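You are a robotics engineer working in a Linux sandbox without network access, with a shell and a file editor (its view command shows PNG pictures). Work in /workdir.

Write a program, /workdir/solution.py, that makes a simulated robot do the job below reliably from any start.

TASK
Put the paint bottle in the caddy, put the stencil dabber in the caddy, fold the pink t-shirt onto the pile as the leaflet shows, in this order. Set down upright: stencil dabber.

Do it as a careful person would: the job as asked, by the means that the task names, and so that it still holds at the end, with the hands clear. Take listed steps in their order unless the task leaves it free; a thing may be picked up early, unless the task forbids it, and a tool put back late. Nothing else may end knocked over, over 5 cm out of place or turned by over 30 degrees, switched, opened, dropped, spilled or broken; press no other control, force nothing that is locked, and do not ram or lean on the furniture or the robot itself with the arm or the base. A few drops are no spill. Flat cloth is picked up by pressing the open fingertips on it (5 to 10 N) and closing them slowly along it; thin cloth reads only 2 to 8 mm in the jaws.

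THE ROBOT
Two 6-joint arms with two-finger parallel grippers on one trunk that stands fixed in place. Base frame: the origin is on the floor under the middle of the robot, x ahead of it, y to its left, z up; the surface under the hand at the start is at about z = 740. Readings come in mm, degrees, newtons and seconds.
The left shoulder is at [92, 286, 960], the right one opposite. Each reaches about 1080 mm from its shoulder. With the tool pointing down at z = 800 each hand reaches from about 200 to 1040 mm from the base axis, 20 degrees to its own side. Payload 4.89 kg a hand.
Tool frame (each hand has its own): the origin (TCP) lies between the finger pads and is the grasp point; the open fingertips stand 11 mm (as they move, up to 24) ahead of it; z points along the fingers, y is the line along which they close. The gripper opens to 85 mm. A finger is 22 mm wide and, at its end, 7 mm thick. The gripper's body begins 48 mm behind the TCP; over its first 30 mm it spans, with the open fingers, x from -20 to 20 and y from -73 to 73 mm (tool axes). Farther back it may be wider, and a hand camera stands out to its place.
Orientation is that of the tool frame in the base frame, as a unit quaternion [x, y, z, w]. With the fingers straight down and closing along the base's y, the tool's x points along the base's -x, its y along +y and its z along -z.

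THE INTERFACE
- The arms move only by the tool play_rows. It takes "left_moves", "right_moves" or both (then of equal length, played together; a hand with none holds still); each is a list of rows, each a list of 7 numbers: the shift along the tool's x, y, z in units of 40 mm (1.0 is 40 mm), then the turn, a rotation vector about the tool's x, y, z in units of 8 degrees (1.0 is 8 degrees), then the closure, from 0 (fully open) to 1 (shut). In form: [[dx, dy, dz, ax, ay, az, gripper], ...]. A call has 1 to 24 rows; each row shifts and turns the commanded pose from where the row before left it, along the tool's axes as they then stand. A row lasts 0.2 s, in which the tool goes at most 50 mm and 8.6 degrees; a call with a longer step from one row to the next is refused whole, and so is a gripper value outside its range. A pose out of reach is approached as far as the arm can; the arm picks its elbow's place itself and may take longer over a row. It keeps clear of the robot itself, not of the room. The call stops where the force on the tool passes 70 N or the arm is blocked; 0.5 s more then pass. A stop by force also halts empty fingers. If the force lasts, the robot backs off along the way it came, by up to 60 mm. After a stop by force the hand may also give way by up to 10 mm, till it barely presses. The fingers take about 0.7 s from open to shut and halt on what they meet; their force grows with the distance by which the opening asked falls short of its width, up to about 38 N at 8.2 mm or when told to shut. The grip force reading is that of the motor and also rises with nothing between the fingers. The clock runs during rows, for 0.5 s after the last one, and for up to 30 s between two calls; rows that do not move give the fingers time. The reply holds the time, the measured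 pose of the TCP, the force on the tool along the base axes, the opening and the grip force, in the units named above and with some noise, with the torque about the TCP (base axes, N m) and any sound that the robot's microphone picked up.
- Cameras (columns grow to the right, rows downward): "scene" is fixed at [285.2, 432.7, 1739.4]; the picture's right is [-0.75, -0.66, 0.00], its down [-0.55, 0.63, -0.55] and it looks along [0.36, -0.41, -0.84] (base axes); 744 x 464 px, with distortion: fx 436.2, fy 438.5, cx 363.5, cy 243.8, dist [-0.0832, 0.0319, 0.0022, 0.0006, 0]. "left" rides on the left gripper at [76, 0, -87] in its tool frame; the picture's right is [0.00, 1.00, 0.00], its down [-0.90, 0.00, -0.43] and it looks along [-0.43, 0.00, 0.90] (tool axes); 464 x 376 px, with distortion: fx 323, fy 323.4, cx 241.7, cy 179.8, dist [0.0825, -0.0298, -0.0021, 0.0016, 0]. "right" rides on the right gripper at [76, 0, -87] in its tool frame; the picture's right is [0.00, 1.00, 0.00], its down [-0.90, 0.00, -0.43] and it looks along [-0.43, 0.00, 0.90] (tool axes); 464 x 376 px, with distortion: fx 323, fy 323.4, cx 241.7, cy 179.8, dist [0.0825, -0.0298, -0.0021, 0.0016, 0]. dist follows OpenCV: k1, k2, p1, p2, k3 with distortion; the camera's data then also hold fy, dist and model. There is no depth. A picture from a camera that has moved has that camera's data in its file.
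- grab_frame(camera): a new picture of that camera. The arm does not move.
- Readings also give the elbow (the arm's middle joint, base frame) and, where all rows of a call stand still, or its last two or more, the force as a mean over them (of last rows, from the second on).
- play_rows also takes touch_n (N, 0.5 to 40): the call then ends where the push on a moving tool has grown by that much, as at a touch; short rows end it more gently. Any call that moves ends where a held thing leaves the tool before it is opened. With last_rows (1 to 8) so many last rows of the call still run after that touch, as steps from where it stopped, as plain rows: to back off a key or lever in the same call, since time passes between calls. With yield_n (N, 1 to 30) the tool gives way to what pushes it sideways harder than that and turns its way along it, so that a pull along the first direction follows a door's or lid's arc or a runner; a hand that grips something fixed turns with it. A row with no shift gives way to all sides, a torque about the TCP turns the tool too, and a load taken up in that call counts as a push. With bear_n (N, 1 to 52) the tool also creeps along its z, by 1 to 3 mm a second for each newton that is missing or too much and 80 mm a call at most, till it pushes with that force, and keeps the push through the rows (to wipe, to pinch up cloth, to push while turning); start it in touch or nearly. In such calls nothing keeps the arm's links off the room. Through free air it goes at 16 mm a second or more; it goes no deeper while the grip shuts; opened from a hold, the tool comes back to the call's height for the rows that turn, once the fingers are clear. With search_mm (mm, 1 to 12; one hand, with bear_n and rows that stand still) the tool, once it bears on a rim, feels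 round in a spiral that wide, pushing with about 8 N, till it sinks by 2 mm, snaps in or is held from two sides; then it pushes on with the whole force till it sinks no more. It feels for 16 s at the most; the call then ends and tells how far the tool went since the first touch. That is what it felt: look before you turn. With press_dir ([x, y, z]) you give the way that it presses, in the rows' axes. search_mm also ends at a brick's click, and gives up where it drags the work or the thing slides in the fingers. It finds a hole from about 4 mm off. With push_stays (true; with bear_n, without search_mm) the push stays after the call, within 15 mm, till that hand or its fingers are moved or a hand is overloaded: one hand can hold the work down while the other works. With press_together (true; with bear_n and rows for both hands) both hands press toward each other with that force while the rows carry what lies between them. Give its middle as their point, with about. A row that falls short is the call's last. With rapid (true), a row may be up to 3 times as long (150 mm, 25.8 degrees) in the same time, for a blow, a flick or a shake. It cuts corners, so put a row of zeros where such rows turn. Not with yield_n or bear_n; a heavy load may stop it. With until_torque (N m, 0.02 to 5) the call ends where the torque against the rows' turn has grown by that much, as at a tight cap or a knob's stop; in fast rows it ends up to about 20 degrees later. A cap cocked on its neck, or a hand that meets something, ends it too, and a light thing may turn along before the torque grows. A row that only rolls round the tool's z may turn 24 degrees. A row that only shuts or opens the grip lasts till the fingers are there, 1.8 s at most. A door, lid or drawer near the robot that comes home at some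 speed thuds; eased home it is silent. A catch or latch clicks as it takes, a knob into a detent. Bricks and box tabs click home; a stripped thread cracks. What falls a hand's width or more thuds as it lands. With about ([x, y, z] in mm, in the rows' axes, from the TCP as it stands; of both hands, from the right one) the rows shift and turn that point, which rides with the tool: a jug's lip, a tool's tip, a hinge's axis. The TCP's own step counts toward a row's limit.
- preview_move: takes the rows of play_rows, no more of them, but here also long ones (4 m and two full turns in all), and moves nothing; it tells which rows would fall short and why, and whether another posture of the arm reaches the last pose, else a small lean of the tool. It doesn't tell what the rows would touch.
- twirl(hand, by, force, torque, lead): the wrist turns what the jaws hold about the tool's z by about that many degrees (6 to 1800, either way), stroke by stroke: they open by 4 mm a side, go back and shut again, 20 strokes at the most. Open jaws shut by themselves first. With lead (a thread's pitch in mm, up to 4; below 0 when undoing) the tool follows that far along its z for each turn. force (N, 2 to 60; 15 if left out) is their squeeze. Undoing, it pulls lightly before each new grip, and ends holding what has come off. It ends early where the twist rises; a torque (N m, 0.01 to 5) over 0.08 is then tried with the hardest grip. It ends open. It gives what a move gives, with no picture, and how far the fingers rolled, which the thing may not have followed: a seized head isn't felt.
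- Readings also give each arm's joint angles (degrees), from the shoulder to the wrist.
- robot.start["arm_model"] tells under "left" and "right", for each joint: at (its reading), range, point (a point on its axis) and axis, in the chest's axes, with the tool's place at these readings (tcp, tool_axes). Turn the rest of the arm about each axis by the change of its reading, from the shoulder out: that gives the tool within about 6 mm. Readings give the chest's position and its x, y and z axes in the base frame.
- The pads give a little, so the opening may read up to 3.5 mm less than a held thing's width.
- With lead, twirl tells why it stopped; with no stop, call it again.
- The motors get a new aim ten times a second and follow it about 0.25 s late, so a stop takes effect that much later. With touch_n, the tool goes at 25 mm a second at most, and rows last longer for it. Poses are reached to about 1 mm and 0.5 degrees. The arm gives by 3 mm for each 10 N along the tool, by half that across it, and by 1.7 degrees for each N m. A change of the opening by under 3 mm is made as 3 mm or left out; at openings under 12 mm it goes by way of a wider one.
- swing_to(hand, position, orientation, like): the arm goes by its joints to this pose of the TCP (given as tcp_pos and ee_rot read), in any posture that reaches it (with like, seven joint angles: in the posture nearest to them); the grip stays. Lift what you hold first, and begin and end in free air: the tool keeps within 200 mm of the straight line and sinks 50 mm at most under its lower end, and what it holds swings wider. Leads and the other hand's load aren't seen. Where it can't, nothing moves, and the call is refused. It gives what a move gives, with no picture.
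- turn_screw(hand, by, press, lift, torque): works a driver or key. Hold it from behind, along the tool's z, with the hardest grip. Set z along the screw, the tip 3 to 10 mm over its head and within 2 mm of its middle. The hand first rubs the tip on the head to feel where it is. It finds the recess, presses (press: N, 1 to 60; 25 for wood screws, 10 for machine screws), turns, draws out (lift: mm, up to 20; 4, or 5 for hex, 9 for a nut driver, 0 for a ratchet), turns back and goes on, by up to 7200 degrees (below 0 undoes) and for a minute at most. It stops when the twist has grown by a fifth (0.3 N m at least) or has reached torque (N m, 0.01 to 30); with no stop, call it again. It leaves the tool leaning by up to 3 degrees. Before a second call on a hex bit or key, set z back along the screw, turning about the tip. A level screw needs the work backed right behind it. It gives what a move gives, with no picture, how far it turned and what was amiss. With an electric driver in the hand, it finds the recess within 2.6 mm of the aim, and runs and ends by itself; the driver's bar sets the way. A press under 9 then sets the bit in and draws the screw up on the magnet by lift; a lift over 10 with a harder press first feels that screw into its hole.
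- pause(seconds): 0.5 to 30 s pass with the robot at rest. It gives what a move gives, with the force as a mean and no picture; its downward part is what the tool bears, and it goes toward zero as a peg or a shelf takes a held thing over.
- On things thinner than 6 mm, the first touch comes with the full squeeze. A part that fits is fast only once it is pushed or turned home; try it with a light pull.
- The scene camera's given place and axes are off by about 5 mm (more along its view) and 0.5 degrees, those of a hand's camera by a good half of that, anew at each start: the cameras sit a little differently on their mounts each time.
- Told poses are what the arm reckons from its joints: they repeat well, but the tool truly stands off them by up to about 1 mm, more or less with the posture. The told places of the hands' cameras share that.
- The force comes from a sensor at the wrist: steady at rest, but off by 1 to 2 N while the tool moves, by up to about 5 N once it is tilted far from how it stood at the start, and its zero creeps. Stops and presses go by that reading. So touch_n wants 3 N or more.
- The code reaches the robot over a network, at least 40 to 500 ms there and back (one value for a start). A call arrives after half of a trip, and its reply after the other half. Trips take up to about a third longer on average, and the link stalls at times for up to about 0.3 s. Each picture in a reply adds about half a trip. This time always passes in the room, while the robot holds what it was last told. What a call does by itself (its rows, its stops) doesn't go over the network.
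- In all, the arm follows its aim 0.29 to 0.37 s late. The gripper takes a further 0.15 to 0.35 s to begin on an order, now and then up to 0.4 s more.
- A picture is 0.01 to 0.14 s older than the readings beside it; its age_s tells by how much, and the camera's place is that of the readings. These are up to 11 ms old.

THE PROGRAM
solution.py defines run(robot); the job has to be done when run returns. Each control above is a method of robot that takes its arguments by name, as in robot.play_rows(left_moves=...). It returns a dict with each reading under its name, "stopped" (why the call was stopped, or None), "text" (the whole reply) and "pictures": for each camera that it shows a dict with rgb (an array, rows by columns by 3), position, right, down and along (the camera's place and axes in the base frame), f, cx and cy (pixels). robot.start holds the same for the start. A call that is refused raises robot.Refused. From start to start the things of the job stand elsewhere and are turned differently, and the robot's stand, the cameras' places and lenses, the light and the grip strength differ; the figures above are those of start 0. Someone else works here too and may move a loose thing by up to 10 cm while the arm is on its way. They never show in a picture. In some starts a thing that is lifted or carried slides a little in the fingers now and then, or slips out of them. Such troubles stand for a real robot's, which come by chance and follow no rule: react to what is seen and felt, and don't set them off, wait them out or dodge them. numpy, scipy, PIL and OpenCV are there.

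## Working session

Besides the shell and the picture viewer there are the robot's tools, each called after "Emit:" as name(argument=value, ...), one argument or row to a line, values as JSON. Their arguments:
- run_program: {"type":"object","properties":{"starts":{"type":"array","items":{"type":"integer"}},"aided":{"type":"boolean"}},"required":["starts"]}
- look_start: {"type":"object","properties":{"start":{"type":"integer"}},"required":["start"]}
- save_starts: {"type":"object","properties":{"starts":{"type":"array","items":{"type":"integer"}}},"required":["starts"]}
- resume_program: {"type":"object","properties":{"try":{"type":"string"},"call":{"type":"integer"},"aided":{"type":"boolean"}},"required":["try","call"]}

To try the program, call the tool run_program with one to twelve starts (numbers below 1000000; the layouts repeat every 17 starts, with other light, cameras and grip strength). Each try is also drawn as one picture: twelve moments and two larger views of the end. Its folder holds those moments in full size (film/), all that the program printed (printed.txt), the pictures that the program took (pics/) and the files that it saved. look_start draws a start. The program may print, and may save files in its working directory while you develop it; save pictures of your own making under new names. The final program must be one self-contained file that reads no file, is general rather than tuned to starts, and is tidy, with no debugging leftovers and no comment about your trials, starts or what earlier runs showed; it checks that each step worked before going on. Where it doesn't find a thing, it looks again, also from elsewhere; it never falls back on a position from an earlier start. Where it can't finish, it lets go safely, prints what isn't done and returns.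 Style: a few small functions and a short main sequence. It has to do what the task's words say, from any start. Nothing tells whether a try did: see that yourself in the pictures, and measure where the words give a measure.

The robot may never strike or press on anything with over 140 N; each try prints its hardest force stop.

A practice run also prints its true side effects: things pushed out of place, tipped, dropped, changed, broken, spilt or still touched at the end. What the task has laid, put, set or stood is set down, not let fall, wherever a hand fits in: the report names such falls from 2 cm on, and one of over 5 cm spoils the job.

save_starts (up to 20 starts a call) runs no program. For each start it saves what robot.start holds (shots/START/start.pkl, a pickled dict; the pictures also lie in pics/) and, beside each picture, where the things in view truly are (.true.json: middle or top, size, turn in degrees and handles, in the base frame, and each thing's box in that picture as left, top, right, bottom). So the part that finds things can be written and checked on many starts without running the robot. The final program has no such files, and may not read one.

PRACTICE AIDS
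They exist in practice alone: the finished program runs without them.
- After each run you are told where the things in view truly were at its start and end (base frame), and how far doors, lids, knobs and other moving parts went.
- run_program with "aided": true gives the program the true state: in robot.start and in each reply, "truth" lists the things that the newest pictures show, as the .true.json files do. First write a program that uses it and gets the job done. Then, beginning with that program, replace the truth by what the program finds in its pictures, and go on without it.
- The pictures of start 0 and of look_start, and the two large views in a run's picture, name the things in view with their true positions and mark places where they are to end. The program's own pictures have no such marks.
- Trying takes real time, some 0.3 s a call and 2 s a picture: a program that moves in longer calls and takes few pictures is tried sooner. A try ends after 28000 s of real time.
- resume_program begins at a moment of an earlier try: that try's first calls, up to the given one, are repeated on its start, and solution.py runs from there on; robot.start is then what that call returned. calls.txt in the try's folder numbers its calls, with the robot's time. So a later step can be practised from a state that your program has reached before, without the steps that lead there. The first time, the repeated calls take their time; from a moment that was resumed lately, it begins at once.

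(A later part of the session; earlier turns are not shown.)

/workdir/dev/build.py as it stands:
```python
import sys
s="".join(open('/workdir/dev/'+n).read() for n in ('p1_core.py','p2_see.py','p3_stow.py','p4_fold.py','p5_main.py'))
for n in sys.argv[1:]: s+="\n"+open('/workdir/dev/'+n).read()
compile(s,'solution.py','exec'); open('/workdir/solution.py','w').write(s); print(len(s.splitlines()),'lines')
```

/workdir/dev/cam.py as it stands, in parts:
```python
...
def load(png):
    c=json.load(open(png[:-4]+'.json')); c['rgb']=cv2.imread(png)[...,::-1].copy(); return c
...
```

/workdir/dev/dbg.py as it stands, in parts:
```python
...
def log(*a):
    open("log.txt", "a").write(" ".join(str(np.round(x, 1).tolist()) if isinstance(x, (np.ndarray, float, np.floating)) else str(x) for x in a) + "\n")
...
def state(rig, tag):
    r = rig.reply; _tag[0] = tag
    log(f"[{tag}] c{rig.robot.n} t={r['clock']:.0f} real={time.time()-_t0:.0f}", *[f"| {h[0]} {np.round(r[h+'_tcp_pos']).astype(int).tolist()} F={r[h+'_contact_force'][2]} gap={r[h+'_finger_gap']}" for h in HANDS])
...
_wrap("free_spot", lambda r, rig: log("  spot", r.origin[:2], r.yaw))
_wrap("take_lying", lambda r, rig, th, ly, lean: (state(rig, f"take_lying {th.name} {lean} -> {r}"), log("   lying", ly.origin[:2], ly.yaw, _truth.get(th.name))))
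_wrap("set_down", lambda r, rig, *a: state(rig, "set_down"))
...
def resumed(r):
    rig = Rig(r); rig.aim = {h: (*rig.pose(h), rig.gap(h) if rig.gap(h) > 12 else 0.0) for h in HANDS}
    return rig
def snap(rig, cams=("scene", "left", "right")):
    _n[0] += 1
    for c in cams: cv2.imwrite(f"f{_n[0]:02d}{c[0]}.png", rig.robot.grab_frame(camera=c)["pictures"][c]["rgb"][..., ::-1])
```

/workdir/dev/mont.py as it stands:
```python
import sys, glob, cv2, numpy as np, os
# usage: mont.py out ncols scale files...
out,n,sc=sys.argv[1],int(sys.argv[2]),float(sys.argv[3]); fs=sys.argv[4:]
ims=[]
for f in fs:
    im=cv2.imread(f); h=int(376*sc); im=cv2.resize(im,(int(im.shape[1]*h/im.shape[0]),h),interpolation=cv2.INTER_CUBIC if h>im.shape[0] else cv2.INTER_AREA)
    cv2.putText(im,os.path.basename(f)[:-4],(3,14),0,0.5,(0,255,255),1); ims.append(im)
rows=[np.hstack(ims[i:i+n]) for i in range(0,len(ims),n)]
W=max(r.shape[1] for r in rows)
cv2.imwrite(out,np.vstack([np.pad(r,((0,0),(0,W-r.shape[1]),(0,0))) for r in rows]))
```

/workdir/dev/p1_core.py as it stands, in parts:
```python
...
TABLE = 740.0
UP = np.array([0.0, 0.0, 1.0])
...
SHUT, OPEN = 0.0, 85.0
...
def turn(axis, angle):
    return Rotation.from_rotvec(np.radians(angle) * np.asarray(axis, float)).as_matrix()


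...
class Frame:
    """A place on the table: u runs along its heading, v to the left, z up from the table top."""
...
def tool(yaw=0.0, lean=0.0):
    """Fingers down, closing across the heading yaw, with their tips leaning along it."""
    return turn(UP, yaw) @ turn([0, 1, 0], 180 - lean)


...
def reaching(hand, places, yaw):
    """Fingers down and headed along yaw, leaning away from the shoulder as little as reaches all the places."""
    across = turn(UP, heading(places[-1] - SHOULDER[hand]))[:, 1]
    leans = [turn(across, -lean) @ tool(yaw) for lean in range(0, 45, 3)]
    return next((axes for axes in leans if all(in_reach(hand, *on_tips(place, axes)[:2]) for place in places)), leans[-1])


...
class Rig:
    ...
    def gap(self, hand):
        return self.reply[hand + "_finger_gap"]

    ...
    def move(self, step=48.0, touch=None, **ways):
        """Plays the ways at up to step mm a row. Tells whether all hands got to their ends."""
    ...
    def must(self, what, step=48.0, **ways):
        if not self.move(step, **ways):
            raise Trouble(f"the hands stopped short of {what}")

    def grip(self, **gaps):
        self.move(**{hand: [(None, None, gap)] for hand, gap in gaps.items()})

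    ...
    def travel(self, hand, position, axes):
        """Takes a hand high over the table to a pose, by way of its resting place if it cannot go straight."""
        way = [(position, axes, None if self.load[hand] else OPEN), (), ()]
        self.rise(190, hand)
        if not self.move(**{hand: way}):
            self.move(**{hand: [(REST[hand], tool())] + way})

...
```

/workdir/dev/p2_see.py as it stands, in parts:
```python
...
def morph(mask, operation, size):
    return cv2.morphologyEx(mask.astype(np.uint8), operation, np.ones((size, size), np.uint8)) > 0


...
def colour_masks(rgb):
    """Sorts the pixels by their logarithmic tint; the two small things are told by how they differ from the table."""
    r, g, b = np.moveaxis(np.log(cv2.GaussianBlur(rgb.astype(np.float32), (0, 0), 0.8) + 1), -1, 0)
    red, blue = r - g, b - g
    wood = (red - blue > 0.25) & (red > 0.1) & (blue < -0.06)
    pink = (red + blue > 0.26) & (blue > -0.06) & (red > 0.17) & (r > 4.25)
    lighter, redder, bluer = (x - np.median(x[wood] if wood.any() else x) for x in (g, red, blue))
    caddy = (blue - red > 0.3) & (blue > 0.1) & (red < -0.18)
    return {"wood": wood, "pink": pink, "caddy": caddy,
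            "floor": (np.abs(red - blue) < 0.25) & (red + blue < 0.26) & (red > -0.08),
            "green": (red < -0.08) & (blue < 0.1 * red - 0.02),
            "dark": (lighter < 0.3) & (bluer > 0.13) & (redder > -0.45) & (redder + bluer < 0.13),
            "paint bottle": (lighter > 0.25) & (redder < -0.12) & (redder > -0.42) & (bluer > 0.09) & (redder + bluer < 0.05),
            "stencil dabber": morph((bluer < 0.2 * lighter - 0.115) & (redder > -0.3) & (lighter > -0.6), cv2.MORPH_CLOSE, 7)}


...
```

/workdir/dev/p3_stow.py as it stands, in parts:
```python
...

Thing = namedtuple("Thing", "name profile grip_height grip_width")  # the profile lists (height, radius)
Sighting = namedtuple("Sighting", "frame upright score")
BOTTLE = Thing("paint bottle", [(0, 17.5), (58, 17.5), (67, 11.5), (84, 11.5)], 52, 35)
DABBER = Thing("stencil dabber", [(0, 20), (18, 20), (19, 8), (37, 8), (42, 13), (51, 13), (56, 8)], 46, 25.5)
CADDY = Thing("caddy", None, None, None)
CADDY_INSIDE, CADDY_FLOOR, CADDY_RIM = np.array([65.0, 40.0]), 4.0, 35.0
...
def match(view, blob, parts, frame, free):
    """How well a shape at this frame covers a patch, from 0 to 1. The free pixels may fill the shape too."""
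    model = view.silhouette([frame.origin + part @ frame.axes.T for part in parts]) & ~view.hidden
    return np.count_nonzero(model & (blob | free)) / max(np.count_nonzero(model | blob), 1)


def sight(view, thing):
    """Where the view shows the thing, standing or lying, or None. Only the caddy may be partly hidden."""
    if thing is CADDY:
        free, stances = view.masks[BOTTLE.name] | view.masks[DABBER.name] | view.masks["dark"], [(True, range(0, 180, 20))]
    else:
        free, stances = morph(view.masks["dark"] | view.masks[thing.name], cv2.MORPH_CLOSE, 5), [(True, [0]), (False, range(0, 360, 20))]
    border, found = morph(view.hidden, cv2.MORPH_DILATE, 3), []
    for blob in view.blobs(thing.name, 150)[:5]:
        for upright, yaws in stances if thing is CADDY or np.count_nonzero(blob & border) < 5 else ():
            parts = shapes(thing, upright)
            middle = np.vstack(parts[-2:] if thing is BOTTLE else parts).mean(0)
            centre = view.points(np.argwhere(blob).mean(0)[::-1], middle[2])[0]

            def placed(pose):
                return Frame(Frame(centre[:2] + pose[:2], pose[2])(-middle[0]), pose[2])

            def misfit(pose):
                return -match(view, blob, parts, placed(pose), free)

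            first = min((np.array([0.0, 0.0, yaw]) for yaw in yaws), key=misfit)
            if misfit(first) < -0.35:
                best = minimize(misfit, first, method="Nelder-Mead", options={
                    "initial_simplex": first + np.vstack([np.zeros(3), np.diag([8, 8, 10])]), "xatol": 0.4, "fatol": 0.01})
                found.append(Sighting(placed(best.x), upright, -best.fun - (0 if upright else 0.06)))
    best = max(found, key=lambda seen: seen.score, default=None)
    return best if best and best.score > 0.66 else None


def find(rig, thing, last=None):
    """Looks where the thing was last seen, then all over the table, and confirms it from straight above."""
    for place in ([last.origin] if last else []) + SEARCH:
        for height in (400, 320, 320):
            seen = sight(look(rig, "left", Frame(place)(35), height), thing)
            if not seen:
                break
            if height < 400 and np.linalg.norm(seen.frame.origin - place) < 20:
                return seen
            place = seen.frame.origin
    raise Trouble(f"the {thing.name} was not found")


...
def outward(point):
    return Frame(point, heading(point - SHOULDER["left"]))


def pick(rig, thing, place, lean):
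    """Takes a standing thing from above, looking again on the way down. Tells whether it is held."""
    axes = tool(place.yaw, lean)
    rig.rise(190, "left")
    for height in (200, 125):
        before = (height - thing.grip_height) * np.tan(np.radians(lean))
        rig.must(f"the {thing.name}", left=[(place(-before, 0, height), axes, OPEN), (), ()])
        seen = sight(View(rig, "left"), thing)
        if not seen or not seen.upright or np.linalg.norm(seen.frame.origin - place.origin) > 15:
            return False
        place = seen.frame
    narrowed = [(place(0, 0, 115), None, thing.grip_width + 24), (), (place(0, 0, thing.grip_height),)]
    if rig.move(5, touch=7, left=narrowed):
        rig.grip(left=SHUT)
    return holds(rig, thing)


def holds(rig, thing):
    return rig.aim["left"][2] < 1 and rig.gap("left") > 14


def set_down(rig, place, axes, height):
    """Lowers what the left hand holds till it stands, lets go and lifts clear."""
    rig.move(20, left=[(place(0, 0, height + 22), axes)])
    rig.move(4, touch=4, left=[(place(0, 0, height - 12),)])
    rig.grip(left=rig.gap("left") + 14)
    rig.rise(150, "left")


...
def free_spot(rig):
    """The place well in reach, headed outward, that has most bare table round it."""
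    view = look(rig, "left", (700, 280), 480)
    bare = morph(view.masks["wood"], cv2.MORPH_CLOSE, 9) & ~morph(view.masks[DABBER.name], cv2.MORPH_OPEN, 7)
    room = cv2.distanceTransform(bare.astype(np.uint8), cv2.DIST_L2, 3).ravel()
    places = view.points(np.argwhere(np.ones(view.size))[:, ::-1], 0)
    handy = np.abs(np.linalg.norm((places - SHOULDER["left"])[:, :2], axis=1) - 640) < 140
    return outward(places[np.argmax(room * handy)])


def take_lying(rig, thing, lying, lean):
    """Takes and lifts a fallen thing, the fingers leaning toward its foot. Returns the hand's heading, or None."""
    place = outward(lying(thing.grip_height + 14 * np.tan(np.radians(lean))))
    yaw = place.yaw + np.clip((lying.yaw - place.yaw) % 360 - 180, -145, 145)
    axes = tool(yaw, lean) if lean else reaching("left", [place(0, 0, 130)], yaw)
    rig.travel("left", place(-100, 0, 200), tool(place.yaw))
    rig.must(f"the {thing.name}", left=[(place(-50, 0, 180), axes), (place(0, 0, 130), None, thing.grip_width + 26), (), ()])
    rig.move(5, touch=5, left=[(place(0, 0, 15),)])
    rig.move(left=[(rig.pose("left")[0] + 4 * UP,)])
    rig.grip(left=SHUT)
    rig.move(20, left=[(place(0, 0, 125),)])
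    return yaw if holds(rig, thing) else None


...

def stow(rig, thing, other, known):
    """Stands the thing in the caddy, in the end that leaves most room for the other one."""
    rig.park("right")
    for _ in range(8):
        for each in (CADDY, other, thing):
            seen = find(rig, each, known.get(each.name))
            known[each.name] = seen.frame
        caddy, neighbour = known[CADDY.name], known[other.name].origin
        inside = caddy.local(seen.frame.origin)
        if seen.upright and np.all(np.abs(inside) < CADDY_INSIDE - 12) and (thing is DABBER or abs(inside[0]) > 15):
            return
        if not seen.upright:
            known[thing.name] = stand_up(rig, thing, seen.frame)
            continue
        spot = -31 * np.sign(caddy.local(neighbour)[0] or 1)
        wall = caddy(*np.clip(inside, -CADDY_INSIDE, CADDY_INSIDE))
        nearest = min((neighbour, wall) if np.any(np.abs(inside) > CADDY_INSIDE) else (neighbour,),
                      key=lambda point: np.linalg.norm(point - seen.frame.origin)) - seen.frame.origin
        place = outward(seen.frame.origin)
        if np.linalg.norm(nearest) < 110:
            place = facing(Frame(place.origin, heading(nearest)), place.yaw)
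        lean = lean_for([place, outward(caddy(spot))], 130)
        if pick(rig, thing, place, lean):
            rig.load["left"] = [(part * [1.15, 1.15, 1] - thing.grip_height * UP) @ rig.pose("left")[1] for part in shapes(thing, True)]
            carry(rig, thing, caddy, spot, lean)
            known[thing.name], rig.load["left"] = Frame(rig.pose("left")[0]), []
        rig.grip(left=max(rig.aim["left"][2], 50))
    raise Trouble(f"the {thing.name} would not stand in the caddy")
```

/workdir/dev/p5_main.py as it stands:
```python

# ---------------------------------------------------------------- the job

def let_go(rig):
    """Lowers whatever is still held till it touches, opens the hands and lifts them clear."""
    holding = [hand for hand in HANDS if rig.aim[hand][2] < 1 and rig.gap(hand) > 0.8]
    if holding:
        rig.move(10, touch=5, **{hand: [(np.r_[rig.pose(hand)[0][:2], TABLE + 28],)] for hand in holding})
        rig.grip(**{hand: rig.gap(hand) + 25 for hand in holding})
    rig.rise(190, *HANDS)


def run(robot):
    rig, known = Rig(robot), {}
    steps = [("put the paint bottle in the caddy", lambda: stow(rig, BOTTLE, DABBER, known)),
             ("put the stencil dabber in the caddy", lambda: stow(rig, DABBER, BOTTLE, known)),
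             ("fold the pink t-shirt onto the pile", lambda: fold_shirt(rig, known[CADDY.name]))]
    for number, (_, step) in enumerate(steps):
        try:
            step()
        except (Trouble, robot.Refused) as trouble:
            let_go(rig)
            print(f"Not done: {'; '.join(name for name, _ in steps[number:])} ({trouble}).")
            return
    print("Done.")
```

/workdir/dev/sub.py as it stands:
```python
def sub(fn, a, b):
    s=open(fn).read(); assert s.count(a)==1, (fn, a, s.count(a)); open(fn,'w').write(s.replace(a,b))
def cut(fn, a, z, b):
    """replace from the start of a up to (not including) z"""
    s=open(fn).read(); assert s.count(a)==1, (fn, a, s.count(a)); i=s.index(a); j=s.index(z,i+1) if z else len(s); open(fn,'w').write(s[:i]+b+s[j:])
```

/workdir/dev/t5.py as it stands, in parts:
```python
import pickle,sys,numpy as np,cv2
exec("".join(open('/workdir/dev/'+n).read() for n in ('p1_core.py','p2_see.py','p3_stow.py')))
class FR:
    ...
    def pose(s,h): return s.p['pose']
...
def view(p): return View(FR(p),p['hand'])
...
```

View /tmp/m.png

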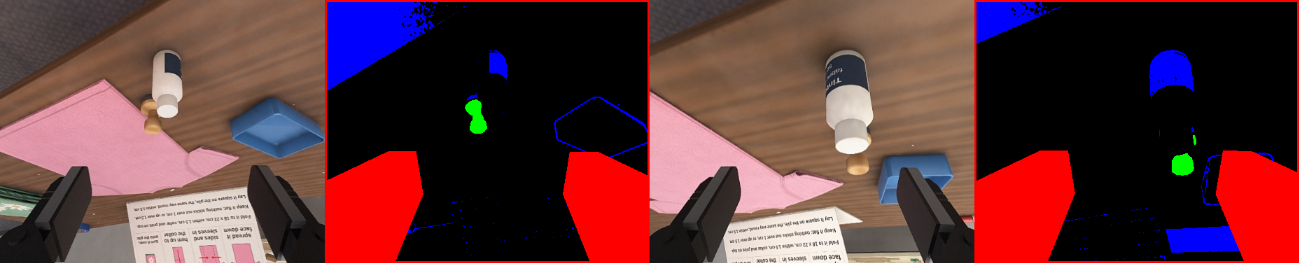

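```bash
cd /workdir/dev; python3 - <<'EOF'
from sub import *
sub('p2_see.py','''            "dark": (lighter < 0.3) & (bluer > 0.13) & (redder > -0.45) & (redder + bluer < 0.13),
''','''            "foam": dull, "label": dull & (bluer - redder > 0.52),
''')
sub('p2_see.py','''    return {"wood": wood''','''    dull = (lighter < 0.3) & (bluer > 0.13) & (redder > -0.45) & (redder + bluer < 0.13)
    return {"wood": wood''')
sub('p3_stow.py','''Thing = namedtuple("Thing", "name profile grip_height grip_width")  # the profile lists (height, radius)
Sighting = namedtuple("Sighting", "frame upright score")''','''Thing = namedtuple("Thing", "name dark_part profile grip_height grip_width")  # the profile lists (height, radius)
Sighting = namedtuple("Sighting", "frame upright score")''')
sub('p3_stow.py','Thing("paint bottle", [','Thing("paint bottle", "label", [')
sub('p3_stow.py','Thing("stencil dabber", [','Thing("stencil dabber", "foam", [')
sub('p3_stow.py','Thing("caddy", None, None, None)','Thing("caddy", None, None, None, None)')
sub('p3_stow.py','| view.masks["dark"], [(True','| view.masks["foam"], [(True')
sub('p3_stow.py','morph(view.masks["dark"] | view','morph(view.masks[thing.dark_part] | view')
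sub('p3_stow.py','''    """How well a shape at this frame covers a patch, from 0 to 1. The free pixels may fill the shape too."""''','''    """How well a shape at this frame covers a patch, from 0 to 1, and its area. The free pixels may fill it too."""''')
sub('p3_stow.py','max(np.count_nonzero(model | blob), 1)','np.count_nonzero(model | blob), np.count_nonzero(model)')
sub('p3_stow.py','return -match(view, blob, parts, placed(pose), free)','return -match(view, blob, parts, placed(pose), free)[0]')
cut('p3_stow.py','                found.append(Sighting','\n\ndef find','''                share, area = match(view, blob, parts, placed(best.x), free)
                if share > (0.66 if upright else 0.76):
                    found.append(Sighting(placed(best.x), upright, share + 0.2 * np.log(area) + 0.06 * upright))
    return max(found, key=lambda seen: seen.score, default=None)
''')
EOF
sed -i "s/'dark'/'foam'/" t5.py; python3 t7.py 029 028 023 | cut -c1-120
```

```text
paint bottle True 234 score [2.29 2.33 2.47] err [ 2.5  5.8 11.5]
paint bottle False 47 score [2.4  2.43 2.5 ] err [2.2 4.1 6.6]
stencil dabber True 236 score [2.29 2.36 2.47] err [ 2.5  6.7 11. ]
stencil dabber False 5 score [2.42 2.42 2.43] err [3.1 3.4 3.5]
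caddy True 364 score [2.3  2.65 2.9 ] err [   2.3   17.1 1119.6]
029_start10 (6, 'stencil dabber', True, None) 0 0 ()
029_start10 (24, 'caddy', True, True) 2.74 53 (247,)
029_start10 (40, 'caddy', True, True) 2.3 1120 (313,)
029_start3 (8, 'paint bottle', False, True) 2.49 20 (214,)
029_start3 (76, 'caddy', True, True) 2.41 1111 (355,)
029_start7 (7, 'stencil dabber', True, None) 0 0 ()
028_start3 (29, 'caddy', True, True) 2.38 1088 (312,)
```

```bash
cd /workdir/dev; python3 build.py dbg.py v2.py
```

```text
1104 lines
```

Emit:
run_program(
  starts=[0,1,3,7,5,8],
  aided=true,
)

```text
start 0: the program ran to its end; ended at 241 s after 166 calls; force stops 0; side effects: none; picture: runs/030_start0/film.png
truly, at the start (base frame, mm): paint bottle middle [562.0, 117.0, 782.0], turned -47.0 degrees; caddy top [738.0, 243.0, 744.0], turned -56.0 degrees; stencil dabber middle [591.0, 323.0, 768.0], turned 76.0 degrees; pink t-shirt middle [752.0, -125.0, 742.0], its own corners (two of the hem, then the upper outer ends) [[526.0, -298.0, 742.0], [516.0, 35.0, 742.0], [859.0, 130.0, 743.0], [874.0, -374.0, 743.0]], the middle of its top edge [955.0, -119.0, 742.0], 100% lying open; caddy middle [738.0, 243.0, 757.0], turned -56.0 degrees
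truly, at the end (base frame, mm): paint bottle middle [761.0, 262.0, 786.0], turned -65.0 degrees; caddy top [738.0, 243.0, 744.0], turned -56.0 degrees; stencil dabber middle [711.0, 228.0, 772.0], turned 86.0 degrees; pink t-shirt middle [752.0, -125.0, 742.0], its own corners (two of the hem, then the upper outer ends) [[526.0, -298.0, 742.0], [516.0, 35.0, 742.0], [859.0, 131.0, 743.0], [874.0, -374.0, 743.0]], the middle of its top edge [955.0, -119.0, 742.0], 100% lying open; caddy middle [738.0, 243.0, 757.0], turned -56.0 degrees; folded green t-shirt middle [691.0, -555.0, 771.0], turned -61.0 degrees; folded green t-shirt middle [694.0, -567.0, 750.0], turned -64.0 degrees

start 1: the program ran to its end; ended at 287 s after 200 calls; force stops 0; side effects: none; picture: runs/030_start1/film.png
truly, at the start (base frame, mm): paint bottle middle [559.0, 314.0, 782.0], turned -149.0 degrees; caddy top [760.0, 255.0, 744.0], turned -87.0 degrees; stencil dabber middle [444.0, 212.0, 768.0], turned 11.0 degrees; pink t-shirt middle [654.0, -85.0, 742.0], its own corners (two of the hem, then the upper outer ends) [[418.0, -245.0, 742.0], [427.0, 88.0, 742.0], [776.0, 164.0, 743.0], [762.0, -341.0, 743.0]], the middle of its top edge [857.0, -91.0, 742.0], 100% lying open; caddy middle [760.0, 255.0, 757.0], turned -87.0 degrees; folded green t-shirt middle [578.0, -447.0, 771.0], turned -70.0 degrees
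truly, at the end (base frame, mm): paint bottle middle [791.0, 256.0, 786.0], turned 167.0 degrees; caddy top [760.0, 255.0, 744.0], turned -87.0 degrees; stencil dabber middle [729.0, 253.0, 772.0], turned 16.0 degrees; pink t-shirt middle [654.0, -85.0, 742.0], its own corners (two of the hem, then the upper outer ends) [[418.0, -245.0, 742.0], [427.0, 88.0, 742.0], [776.0, 164.0, 743.0], [762.0, -341.0, 743.0]], the middle of its top edge [857.0, -91.0, 742.0], 100% lying open; caddy middle [760.0, 255.0, 757.0], turned -87.0 degrees; folded green t-shirt middle [578.0, -447.0, 771.0], turned -70.0 degrees; folded green t-shirt middle [581.0, -453.0, 750.0], turned -73.0 degrees

start 3: the program ran to its end; ended at 423 s after 306 calls; force stops 0; side effects: none; picture: runs/030_start3/film.png
truly, at the start (base frame, mm): paint bottle middle [621.0, 167.0, 782.0], turned -135.0 degrees; caddy top [819.0, 219.0, 744.0], turned -90.0 degrees; stencil dabber middle [619.0, 52.0, 768.0], turned 122.0 degrees; pink t-shirt middle [806.0, -191.0, 742.0], its own corners (two of the hem, then the upper outer ends) [[578.0, -362.0, 742.0], [571.0, -29.0, 742.0], [916.0, 64.0, 743.0], [926.0, -441.0, 743.0]], the middle of its top edge [1009.0, -187.0, 742.0], 100% lying open; caddy middle [819.0, 219.0, 757.0], turned -90.0 degrees
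truly, at the end (base frame, mm): paint bottle middle [849.0, 217.0, 786.0], turned -160.0 degrees; caddy top [820.0, 218.0, 744.0], turned -89.0 degrees; stencil dabber middle [803.0, 210.0, 761.0], turned -115.0 degrees; pink t-shirt middle [806.0, -191.0, 742.0], its own corners (two of the hem, then the upper outer ends) [[578.0, -362.0, 742.0], [571.0, -29.0, 742.0], [916.0, 64.0, 743.0], [926.0, -441.0, 743.0]], the middle of its top edge [1009.0, -187.0, 742.0], 100% lying open; caddy middle [820.0, 218.0, 757.0], turned -89.0 degrees

start 7: the program ran to its end; ended at 255 s after 170 calls; force stops 0; side effects: none; picture: runs/030_start7/film.png
truly, at the start (base frame, mm): paint bottle middle [570.0, 210.0, 782.0], turned -40.0 degrees; caddy top [840.0, 239.0, 744.0], turned -105.0 degrees; stencil dabber middle [679.0, 189.0, 768.0], turned -140.0 degrees; pink t-shirt middle [754.0, -140.0, 742.0], its own corners (two of the hem, then the upper outer ends) [[530.0, -316.0, 742.0], [516.0, 17.0, 742.0], [856.0, 116.0, 744.0], [879.0, -387.0, 743.0]], the middle of its top edge [957.0, -131.0, 742.0], 100% lying open; caddy middle [840.0, 239.0, 757.0], turned -105.0 degrees
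truly, at the end (base frame, mm): paint bottle middle [869.0, 231.0, 786.0], turned -85.0 degrees; caddy top [840.0, 239.0, 744.0], turned -105.0 degrees; stencil dabber middle [808.0, 248.0, 772.0], turned -67.0 degrees; pink t-shirt middle [754.0, -140.0, 742.0], its own corners (two of the hem, then the upper outer ends) [[530.0, -316.0, 742.0], [516.0, 17.0, 742.0], [856.0, 116.0, 744.0], [879.0, -387.0, 743.0]], the middle of its top edge [957.0, -131.0, 742.0], 100% lying open; caddy middle [840.0, 239.0, 757.0], turned -105.0 degrees; folded green t-shirt middle [743.0, -524.0, 771.0], turned -92.0 degrees; folded green t-shirt middle [742.0, -535.0, 750.0], turned -95.0 degrees; marker pen middle [1200.0, 390.0, 749.0], turned -95.0 degrees

start 5: the program ran to its end; ended at 631 s after 340 calls; force stops 0; side effects: none; picture: runs/030_start5/film.png
truly, at the start (base frame, mm): paint bottle middle [565.0, 165.0, 782.0], turned -171.0 degrees; caddy top [704.0, 136.0, 744.0], turned 44.0 degrees; stencil dabber middle [630.0, -24.0, 768.0], turned -109.0 degrees; pink t-shirt middle [776.0, -230.0, 742.0], its own corners (two of the hem, then the upper outer ends) [[544.0, -397.0, 742.0], [545.0, -64.0, 742.0], [891.0, 22.0, 743.0], [891.0, -483.0, 743.0]], the middle of its top edge [979.0, -230.0, 742.0], 100% lying open; caddy middle [704.0, 136.0, 757.0], turned 44.0 degrees; folded green t-shirt middle [760.0, -617.0, 771.0], turned -69.0 degrees
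truly, at the end (base frame, mm): paint bottle middle [742.0, -146.0, 765.0], turned -13.0 degrees; caddy top [726.0, -161.0, 748.0], turned 7.0 degrees; stencil dabber middle [703.0, -124.0, 775.0], turned -143.0 degrees; pink t-shirt middle [777.0, -230.0, 742.0], its own corners (two of the hem, then the upper outer ends) [[544.0, -394.0, 742.0], [550.0, -62.0, 742.0], [891.0, 22.0, 742.0], [891.0, -483.0, 743.0]], the middle of its top edge [979.0, -230.0, 742.0], 100% lying open; caddy middle [726.0, -161.0, 761.0], turned 7.0 degrees; folded green t-shirt middle [760.0, -617.0, 771.0], turned -69.0 degrees

start 8: the program ran to its end; ended at 324 s after 216 calls; force stops 0; side effects: none; picture: runs/030_start8/film.png
truly, at the start (base frame, mm): paint bottle middle [735.0, 200.0, 782.0], turned -16.0 degrees; caddy top [854.0, 248.0, 744.0], turned -109.0 degrees; stencil dabber middle [746.0, 131.0, 768.0], turned 115.0 degrees; pink t-shirt middle [850.0, -121.0, 742.0], its own corners (two of the hem, then the upper outer ends) [[608.0, -271.0, 742.0], [630.0, 61.0, 742.0], [982.0, 123.0, 743.0], [947.0, -380.0, 743.0]], the middle of its top edge [1052.0, -134.0, 742.0], 100% lying open; caddy middle [854.0, 248.0, 757.0], turned -109.0 degrees
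truly, at the end (base frame, mm): paint bottle middle [887.0, 240.0, 786.0], turned -12.0 degrees; caddy top [859.0, 251.0, 744.0], turned -110.0 degrees; stencil dabber middle [827.0, 263.0, 772.0], turned -104.0 degrees; pink t-shirt middle [851.0, -119.0, 742.0], its own corners (two of the hem, then the upper outer ends) [[608.0, -266.0, 742.0], [636.0, 65.0, 742.0], [982.0, 123.0, 742.0], [947.0, -380.0, 743.0]], the middle of its top edge [1052.0, -134.0, 742.0], 100% lying open; caddy middle [859.0, 251.0, 757.0], turned -110.0 degrees
```

```bash
cd /workdir; for s in 0 1 3 7 5 8; do echo == $s; grep -e topple -e TROUBLE -e '!!' -e "take_lying" -e "pick.* False" -e "no pick" -e Error runs/030_start$s/log.txt | sed -e 's/, /,/g' -e 's/ | r .*//' -e 's/ t=[0-9]* real=[0-9]*//' -e 's/\(\.[0-9]\)[0-9]*/\1/' | cut -c1-150; done
```

```text
== 0
topple paint bottle 110 False
[take_lying paint bottle 0 -> -101.7] c44 | l [558,96,864] F=-1.7 gap=34.6
[take_lying paint bottle 38 -> 0.0] c60 | l [667,428,864] F=-1.1 gap=34.9
[pick stencil dabber False lean 30] c126 | l [595,325,786] F=-0.6 gap=0.0
no pick
== 1
topple paint bottle 150 False
[take_lying paint bottle 0 -> -41.1] c68 | l [557,316,864] F=-0.7 gap=34.6
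[take_lying paint bottle 38 -> 1.7] c84 | l [633,440,865] F=-0.2 gap=34.6
[pick stencil dabber False lean 30] c160 | l [447,210,786] F=0.6 gap=0.0
no pick
== 3
topple paint bottle -150 True
[take_lying paint bottle 0 -> 14.7] c47 | l [824,220,865] F=-1.1 gap=30.0
[take_lying paint bottle 38 -> -6.1] c63 | l [682,348,865] F=-0.6 gap=34.8
topple stencil dabber -110 True
[take_lying stencil dabber 0 -> None] c158 | l [817,196,864] F=-0.6 gap=0.0
[take_lying stencil dabber 0 -> None] c179 | l [816,196,865] F=-0.5 gap=0.0
[take_lying stencil dabber 0 -> None] c200 | l [816,197,865] F=-0.5 gap=0.0
[take_lying stencil dabber 0 -> None] c221 | l [816,196,865] F=-0.6 gap=0.0
[take_lying stencil dabber 0 -> None] c242 | l [816,196,864] F=-0.6 gap=0.0
[take_lying stencil dabber 0 -> None] c263 | l [817,197,865] F=-0.6 gap=0.0
[take_lying stencil dabber 0 -> None] c284 | l [816,196,864] F=-0.2 gap=0.0
[take_lying stencil dabber 0 -> None] c305 | l [817,196,865] F=0.1 gap=0.0
TROUBLE the stencil dabber would not stand in the caddy
== 7
topple paint bottle -110 False
[take_lying paint bottle 0 -> 46.8] c44 | l [566,197,864] F=-0.3 gap=34.4
[take_lying paint bottle 38 -> -5.5] c60 | l [658,364,865] F=-1.6 gap=34.4
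topple stencil dabber 60 False
== 5
topple paint bottle 150 True
  !! call 44 stopped in row 3 (left hand): the held thing left the tool; the commanded pose is now the measured one ['stopped in row 3 (left hand): th
[take_lying paint bottle 0 -> None] c44 | l [683,158,836] F=0.1 gap=0.0
  !! call 65 stopped in row 3 (left hand): the held thing left the tool; the commanded pose is now the measured one ['stopped in row 3 (left hand): th
[take_lying paint bottle 0 -> None] c65 | l [687,161,844] F=-0.3 gap=0.0
  !! call 86 stopped in row 3 (left hand): the held thing left the tool; the commanded pose is now the measured one ['stopped in row 3 (left hand): th
[take_lying paint bottle 0 -> None] c86 | l [682,158,841] F=0.5 gap=0.0
  !! call 107 stopped in row 4 (left hand): the held thing left the tool; the commanded pose is now the measured one ['stopped in row 4 (left hand): t
[take_lying paint bottle 0 -> None] c107 | l [682,157,839] F=0.5 gap=0.0
  !! call 128 stopped in row 3 (left hand): the held thing left the tool; the commanded pose is now the measured one ['stopped in row 3 (left hand): t
[take_lying paint bottle 0 -> None] c128 | l [684,158,835] F=0.6 gap=0.0
  !! call 149 stopped in row 3 (left hand): the held thing left the tool; the commanded pose is now the measured one ['stopped in row 3 (left hand): t
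[take_lying paint bottle 0 -> None] c149 | l [686,159,835] F=0.2 gap=0.0
  !! call 170 stopped in row 3 (left hand): the held thing left the tool; the commanded pose is now the measured one ['stopped in row 3 (left hand): t
[take_lying paint bottle 0 -> None] c170 | l [688,159,844] F=0.2 gap=0.0
  !! call 191 stopped in row 3 (left hand): the held thing left the tool; the commanded pose is now the measured one ['stopped in row 3 (left hand): t
[take_lying paint bottle 0 -> None] c191 | l [689,160,840] F=0.0 gap=0.0
TROUBLE the paint bottle would not stand in the caddy
topple stencil dabber 60 False
[take_lying stencil dabber 0 -> -159.0] c236 | l [672,-10,865] F=0.2 gap=25.5
[take_lying stencil dabber 38 -> -10.6] c252 | l [840,274,865] F=0.5 gap=25.5
[take_lying stencil dabber 0 -> -4.7] c305 | l [620,157,865] F=-1.2 gap=22.8
[take_lying stencil dabber 38 -> None] c321 | l [658,-81,865] F=1.9 gap=0.4
== 8
topple paint bottle 110 True
[take_lying paint bottle 0 -> -68.5] c46 | l [876,254,864] F=-1.2 gap=34.8
[take_lying paint bottle 38 -> -14.5] c62 | l [675,249,864] F=-0.8 gap=34.4
topple stencil dabber 150 False
[take_lying stencil dabber 0 -> 118.1] c155 | l [816,37,864] F=-0.2 gap=26.8
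[take_lying stencil dabber 38 -> -9.9] c171 | l [680,198,865] F=-0.2 gap=25.6
```

```bash
cd /workdir/dev; grep -n -A4 "pick stencil dabber False" ../runs/030_start0/log.txt | cut -c1-150;  grep -n -B3 -A12 "take_lying stencil dabber 38 -> -10" ../runs/030_start5/log.txt | cut -c1-200; grep -m2 "   lying" ../runs/030_start5/log.txt; grep -A3 -m1 "take_lying stencil" ../runs/030_start3/log.txt | cut -c1-250; python3 - <<'EOF'
from t5 import *
ims=[]
def show(r,sel):
    S=pickle.load(open(f'/workdir/runs/{r}/store.pkl','rb'))
    for k in sel(S):
        im=S[k]['rgb'][...,::-1].copy(); cv2.putText(im,f"{r[4:]} {k} {S[k]['tag'][:30]}",(3,18),0,0.55,(0,255,255),1); ims.append(im)
def after(tag,offs):
    return lambda S:[next(i for i,p in enumerate(S) if p['tag'].startswith(tag))+o for o in offs]
show('030_start0',after('pick stencil dabber False',(-1,5)))
show('030_start3',after('take_lying stencil',(-2,)))
show('030_start5',after('take_lying paint',(-2,)))
show('030_start5',after('take_lying stencil dabber 0 -> -4',(-9,-2,1)))
show('030_start5',lambda S:[len(S)-1])
cv2.imwrite('/tmp/m.png',cv2.resize(np.vstack([np.hstack(ims[:4]),np.hstack(ims[4:])]),None,fx=0.9,fy=0.9))
EOF
```

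```text
29:[pick stencil dabber False lean 30] c126 t=193 real=167 | l [595, 325, 786] F=-0.6 gap=0.0 | r [520, -380, 1061] F=-0.9 gap=85.1
30-no pick
31-  find caddy [739.3, 245.0] True 3.0 err [1.3, 2.0]
32-  find paint bottle [760.7, 264.4] True 2.4 err [-0.3, 2.4]
33-  find stencil dabber [610.1, 260.3] True 2.5 err [0.1, 2.3]
73-   lying [629.2, -26.5] 20.9 {'name': 'stencil dabber', 'centre': [653.0, -17.0, 858.0], 'size': [40.0, 40.0, 56.0], 'yaw': -74.0, 'tilt': 100, 'foot_top_z': [827.0, 888.0]}
74-[set_down] c241 t=443 real=385 | l [851, 272, 890] F=0.6 gap=38.8 | r [520, -380, 1059] F=-0.5 gap=85.1
75-  find stencil dabber [896.2, 263.5] False 2.4 err [26.2, -5.5]
76:[take_lying stencil dabber 38 -> -10.63185189668574] c252 t=466 real=401 | l [840, 274, 865] F=0.5 gap=25.5 | r [520, -380, 1059] F=-0.7 gap=85.1
77-   lying [896.2, 263.5] 169.4 {'name': 'stencil dabber', 'centre': [871.0, 268.0, 854.0], 'size': [40.0, 40.0, 56.0], 'yaw': 76.0, 'tilt': 97, 'foot_top_z': [824.0, 884.0]}
78-[set_down] c257 t=478 real=412 | l [826, 276, 890] F=1.9 gap=39.5 | r [520, -380, 1059] F=-0.7 gap=85.1
79-  find caddy [705.7, 134.6] True 3.0 err [0.7, -1.4]
80-  find paint bottle [711.7, 113.3] False 2.6 err [16.7, -36.7]
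81-  find stencil dabber [830.7, 268.1] True 2.5 err [-0.3, -0.9]
82-[pick stencil dabber True lean 0] c276 t=511 real=435 | l [833, 268, 786] F=1.6 gap=25.5 | r [520, -380, 1059] F=-0.6 gap=85.1
83-[set_down] c283 t=523 real=446 | l [685, 157, 890] F=0.0 gap=39.5 | r [520, -380, 1059] F=-0.7 gap=85.1
84-  find caddy [706.2, 134.6] True 3.0 err [1.2, -1.4]
85-  find paint bottle [715.4, 114.4] False 2.6 err [14.4, -37.6]
86-  find stencil dabber [666.0, 153.9] False 2.5 err [22.0, -2.1]
87-  spot [638.2, -67.9] -40.2
88-[take_lying stencil dabber 0 -> -4.709757120936953] c305 t=562 real=478 | l [620, 157, 865] F=-1.2 gap=22.8 | r [520, -380, 1059] F=-0.5 gap=85.1
   lying [710.1, 114.4] 120.6 {'name': 'paint bottle', 'centre': [693.0, 151.0, 762.0], 'size': [35.0, 35.0, 84.0], 'yaw': 30.0, 'tilt': 90, 'foot_top_z': [737.0, 786.0]}
   lying [711.7, 114.8] 118.4 {'name': 'paint bottle', 'centre': [688.0, 148.0, 762.0], 'size': [35.0, 35.0, 84.0], 'yaw': 28.0, 'tilt': 90, 'foot_top_z': [737.0, 786.0]}
[take_lying stencil dabber 0 -> None] c158 t=223 real=216 | l [817, 196, 864] F=-0.6 gap=0.0 | r [520, -380, 1060] F=-0.4 gap=85.3
   lying [782.8, 227.0] 317.0 {'name': 'stencil dabber', 'centre': [803.0, 210.0, 761.0], 'size': [40.0, 40.0, 56.0], 'yaw': -115.0, 'tilt': 101, 'foot_top_z': [729.0, 793.0]}
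  find caddy [817.8, 218.2] True 3.0 err [-1.2, 0.2]
  find paint bottle [849.1, 217.0] True 2.5 err [0.1, -0.0]Traceback (most recent call last):
  File "<stdin>", line 12, in <module>
  File "<stdin>", line 5, in show
  File "<stdin>", line 8, in <lambda>
StopIteration
```

View /tmp/m.png

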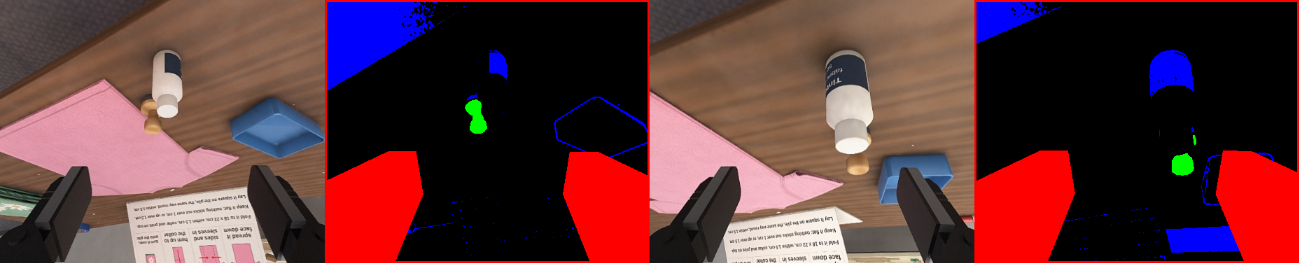

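```bash
cd /workdir/dev; grep -A4 "pick stencil dabber False" ../runs/030_start1/log.txt | cut -c1-100 | tail -1; grep -c "find stencil" ../runs/028_start0/log.txt; grep "find stencil" ../runs/028_start[01]/log.txt | cut -c1-90; python3 - <<'EOF'
from t5 import *
ims=[]
def show(r,ks):
    S=pickle.load(open(f'/workdir/runs/{r}/store.pkl','rb'))
    for k in ks(S):
        im=S[k]['rgb'][...,::-1].copy(); cv2.putText(im,f"{r[4:]} {k} {S[k]['tag'][:30]}",(3,18),0,0.55,(0,255,255),1); ims.append(im)
def after(tag,offs):
    return lambda S:[next(i for i,p in enumerate(S) if p['tag'].startswith(tag))+o for o in offs]
show('030_start0',after('pick stencil dabber False',(-1,5)))
show('030_start3',after('take_lying stencil',(-2,)))
show('030_start5',after('take_lying paint',(-2,)))
show('030_start5',lambda S:[len(S)-k for k in (18,15,12,9)])
cv2.imwrite('/tmp/m.png',cv2.resize(np.vstack([np.hstack(ims[:4]),np.hstack(ims[4:])]),None,fx=0.9,fy=0.9))
EOF
```

```text
  find stencil dabber [493.9, 225.0] True 2.5 err [1.9, -1.0]
6
../runs/028_start0/log.txt:  find stencil dabber [591.6, 324.5] True 1.0 err [0.6, 1.5]
../runs/028_start0/log.txt:  find stencil dabber [591.6, 324.5] True 1.0 err [0.6, 1.5]
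../runs/028_start0/log.txt:  find stencil dabber [591.6, 324.7] True 1.0 err [0.6, 1.7]
../runs/028_start0/log.txt:  find stencil dabber [591.8, 324.8] True 1.0 err [0.8, 1.8]
../runs/028_start0/log.txt:  find stencil dabber [591.6, 325.0] True 1.0 err [0.6, 2.0]
../runs/028_start0/log.txt:  find stencil dabber [712.2, 230.9] True 0.9 err [1.2, 1.9]
../runs/028_start1/log.txt:  find stencil dabber [445.9, 210.5] True 1.0 err [1.9, -1.5]
../runs/028_start1/log.txt:  find stencil dabber [445.4, 210.5] True 1.0 err [1.4, -1.5]
../runs/028_start1/log.txt:  find stencil dabber [445.6, 210.5] True 1.0 err [1.6, -1.5]
../runs/028_start1/log.txt:  find stencil dabber [446.4, 210.7] True 1.0 err [2.4, -1.3]
../runs/028_start1/log.txt:  find stencil dabber [446.1, 210.1] True 1.0 err [2.1, -1.9]
../runs/028_start1/log.txt:  find stencil dabber [732.1, 249.6] True 0.8 err [3.1, -2.4]
```

View /tmp/m.png

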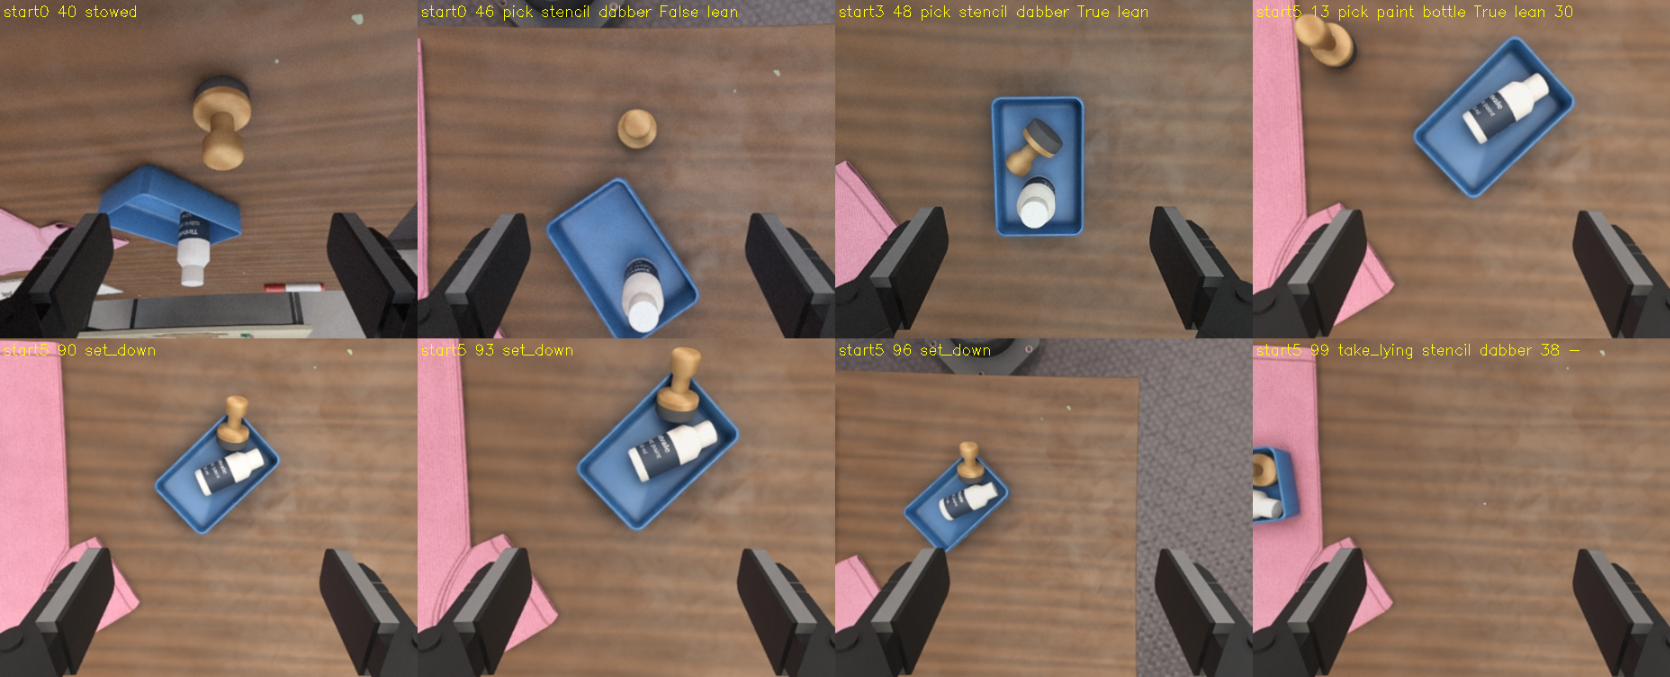

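```bash
cd /workdir/dev; python3 - <<'EOF'
from sub import *
sub('p3_stow.py','''& ~morph(view.masks[DABBER.name], cv2.MORPH_OPEN, 7)
''','''& ~morph(view.masks[DABBER.name], cv2.MORPH_OPEN, 7) & ~view.hidden
''')
cut('p3_stow.py','def take_lying','def stow(','''def take_lying(rig, thing, lying, along, lean):
    """Takes and lifts a fallen thing so far from its foot, the fingers leaning toward it. Returns their heading, or None."""
    place, width = outward(lying(along + 14 * np.tan(np.radians(lean)))), 2 * np.interp(along, *zip(*thing.profile))
    yaw = place.yaw + np.clip((lying.yaw - place.yaw) % 360 - 180, -145, 145)
    axes = tool(yaw, lean) if lean else reaching("left", [place(0, 0, 130)], yaw)
    rig.travel("left", place(-100, 0, 200), tool(place.yaw))
    rig.must(f"the {thing.name}", left=[(place(-50, 0, 180), axes), (place(0, 0, 130), None, width + 18), (), ()])
    rig.move(5, touch=5, left=[(place(0, 0, 15),)])
    if rig.pose("left")[0][2] < TABLE + 40:
        rig.move(left=[(rig.pose("left")[0] + 3 * UP,)])
        rig.grip(left=SHUT)
    if abs(rig.gap("left") - width) > 2.2:
        rig.grip(left=width + 18)
    rig.move(20, left=[(place(0, 0, 125),)])
    return yaw if holds(rig) else None


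def stand_up(rig, thing, lying, along):
    """Lays a fallen thing on a free spot with its foot outward, takes it again aslant and stands it there."""
    spot = free_spot(rig)
    yaw = take_lying(rig, thing, lying, along, 0)
    if yaw is None:
        return lying
    axes, place = turn(UP, spot.yaw - yaw) @ rig.aim["left"][1], Frame(spot(70 - along))
    rig.move(24, left=[(place(0, 0, 135), axes)])
    set_down(rig, place, axes, 28)
    seen = find(rig, thing, spot)
    if not seen.upright and take_lying(rig, thing, seen.frame, thing.grip_height - 4, 38) is not None:
        upright = tool(spot.yaw + 135, -52)
        rig.move(24, left=[(spot(0, 0, 150), tool(spot.yaw + 65)), (spot(0, 0, 110), upright)])
        set_down(rig, spot, upright, thing.grip_height + 7)
        rig.move(left=[(spot(0, 0, 200), tool(spot.yaw + 65), OPEN)])
    return spot


''')
s=open('p3_stow.py').read().replace('holds(rig, thing)','holds(rig)'); open('p3_stow.py','w').write(s)
sub('p3_stow.py','for _ in range(8):\n        for each','for attempt in range(8):\n        for each')
sub('p3_stow.py','stand_up(rig, thing, seen.frame)','stand_up(rig, thing, seen.frame, (thing.grip_height - 4, 10)[attempt % 2])')
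sub('dbg.py','lambda r, rig, th, ly, lean: (state(rig, f"take_lying {th.name} {lean} -> {r}")','lambda r, rig, th, ly, al, lean: (state(rig, f"take_lying {th.name} {al} {lean} -> {r}")')
EOF
sed -n 119,128p ../runs/030_start0/calls.txt
cat > v3.py <<'EOF'
def variant(r):
    rig = resumed(r); place = Frame([595, 325])
    for w in ([(place(0, 0, 115), None, 49.5), ()], [(place(0, 0, 80),)], [(place(0, 0, 46),)]):
        rig.move(5, touch=7, left=w); snap(rig, ["left"]); state(rig, "d"); log(_truth["stencil dabber"]["centre"])
    rig.grip(left=SHUT); snap(rig, ["left"]); state(rig, "g"); log(_truth["stencil dabber"]["centre"])
EOF
python3 build.py dbg.py v3.py
```

```text
119 179.6 s grab_frame
120 182.3 s play_rows
121 182.4 s grab_frame
122 184.1 s play_rows
123 184.2 s grab_frame
124 187.7 s play_rows
125 190.9 s play_rows
126 192.6 s play_rows
127 194.3 s play_rows
128 196.9 s play_rows
1091 lines
```

Emit:
resume_program(
  try="030_start0",
  call=123,
  aided=true,
)

```text
start 0: the program ran to its end; ended at 194 s after 8 calls; force stops 0; side effects: none; picture: runs/031_start0/film.png
truly, at the start (base frame, mm): paint bottle middle [562.0, 117.0, 782.0], turned -47.0 degrees; caddy top [738.0, 243.0, 744.0], turned -56.0 degrees; stencil dabber middle [591.0, 323.0, 768.0], turned 76.0 degrees; pink t-shirt middle [752.0, -125.0, 742.0], its own corners (two of the hem, then the upper outer ends) [[526.0, -298.0, 742.0], [516.0, 35.0, 742.0], [859.0, 130.0, 743.0], [874.0, -374.0, 743.0]], the middle of its top edge [955.0, -119.0, 742.0], 100% lying open; caddy middle [738.0, 243.0, 757.0], turned -56.0 degrees
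truly, at the end (base frame, mm): paint bottle middle [761.0, 262.0, 786.0], turned -65.0 degrees; caddy top [738.0, 243.0, 744.0], turned -56.0 degrees; stencil dabber middle [610.0, 258.0, 768.0], turned 84.0 degrees; pink t-shirt middle [752.0, -125.0, 742.0], its own corners (two of the hem, then the upper outer ends) [[526.0, -298.0, 742.0], [516.0, 35.0, 742.0], [859.0, 131.0, 743.0], [874.0, -374.0, 743.0]], the middle of its top edge [955.0, -119.0, 742.0], 100% lying open; caddy middle [738.0, 243.0, 757.0], turned -56.0 degrees; folded green t-shirt middle [691.0, -555.0, 771.0], turned -61.0 degrees; folded green t-shirt middle [694.0, -567.0, 750.0], turned -64.0 degrees
```

```bash
cd /workdir; cut -c1-110 runs/031_start0/log.txt; python3 dev/mont.py /tmp/m.png 4 0.7 runs/031_start0/f0*l.png
```

```text
[d] c2 t=187 real=122 | l [596, 325, 856] F=-0.3 gap=49.6 | r [520, -380, 1061] F=-1.1 gap=85.1
[610.0, 258.0, 768.0]
[d] c4 t=190 real=124 | l [595, 324, 820] F=-0.4 gap=49.6 | r [520, -380, 1061] F=-0.8 gap=85.1
[610.0, 258.0, 768.0]
[d] c6 t=192 real=126 | l [595, 325, 785] F=-0.6 gap=49.6 | r [520, -380, 1061] F=-0.8 gap=85.1
[610.0, 258.0, 768.0]
[g] c8 t=194 real=127 | l [595, 325, 785] F=-0.5 gap=0.0 | r [520, -380, 1061] F=-1.1 gap=85.1
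[610.0, 258.0, 768.0]
```

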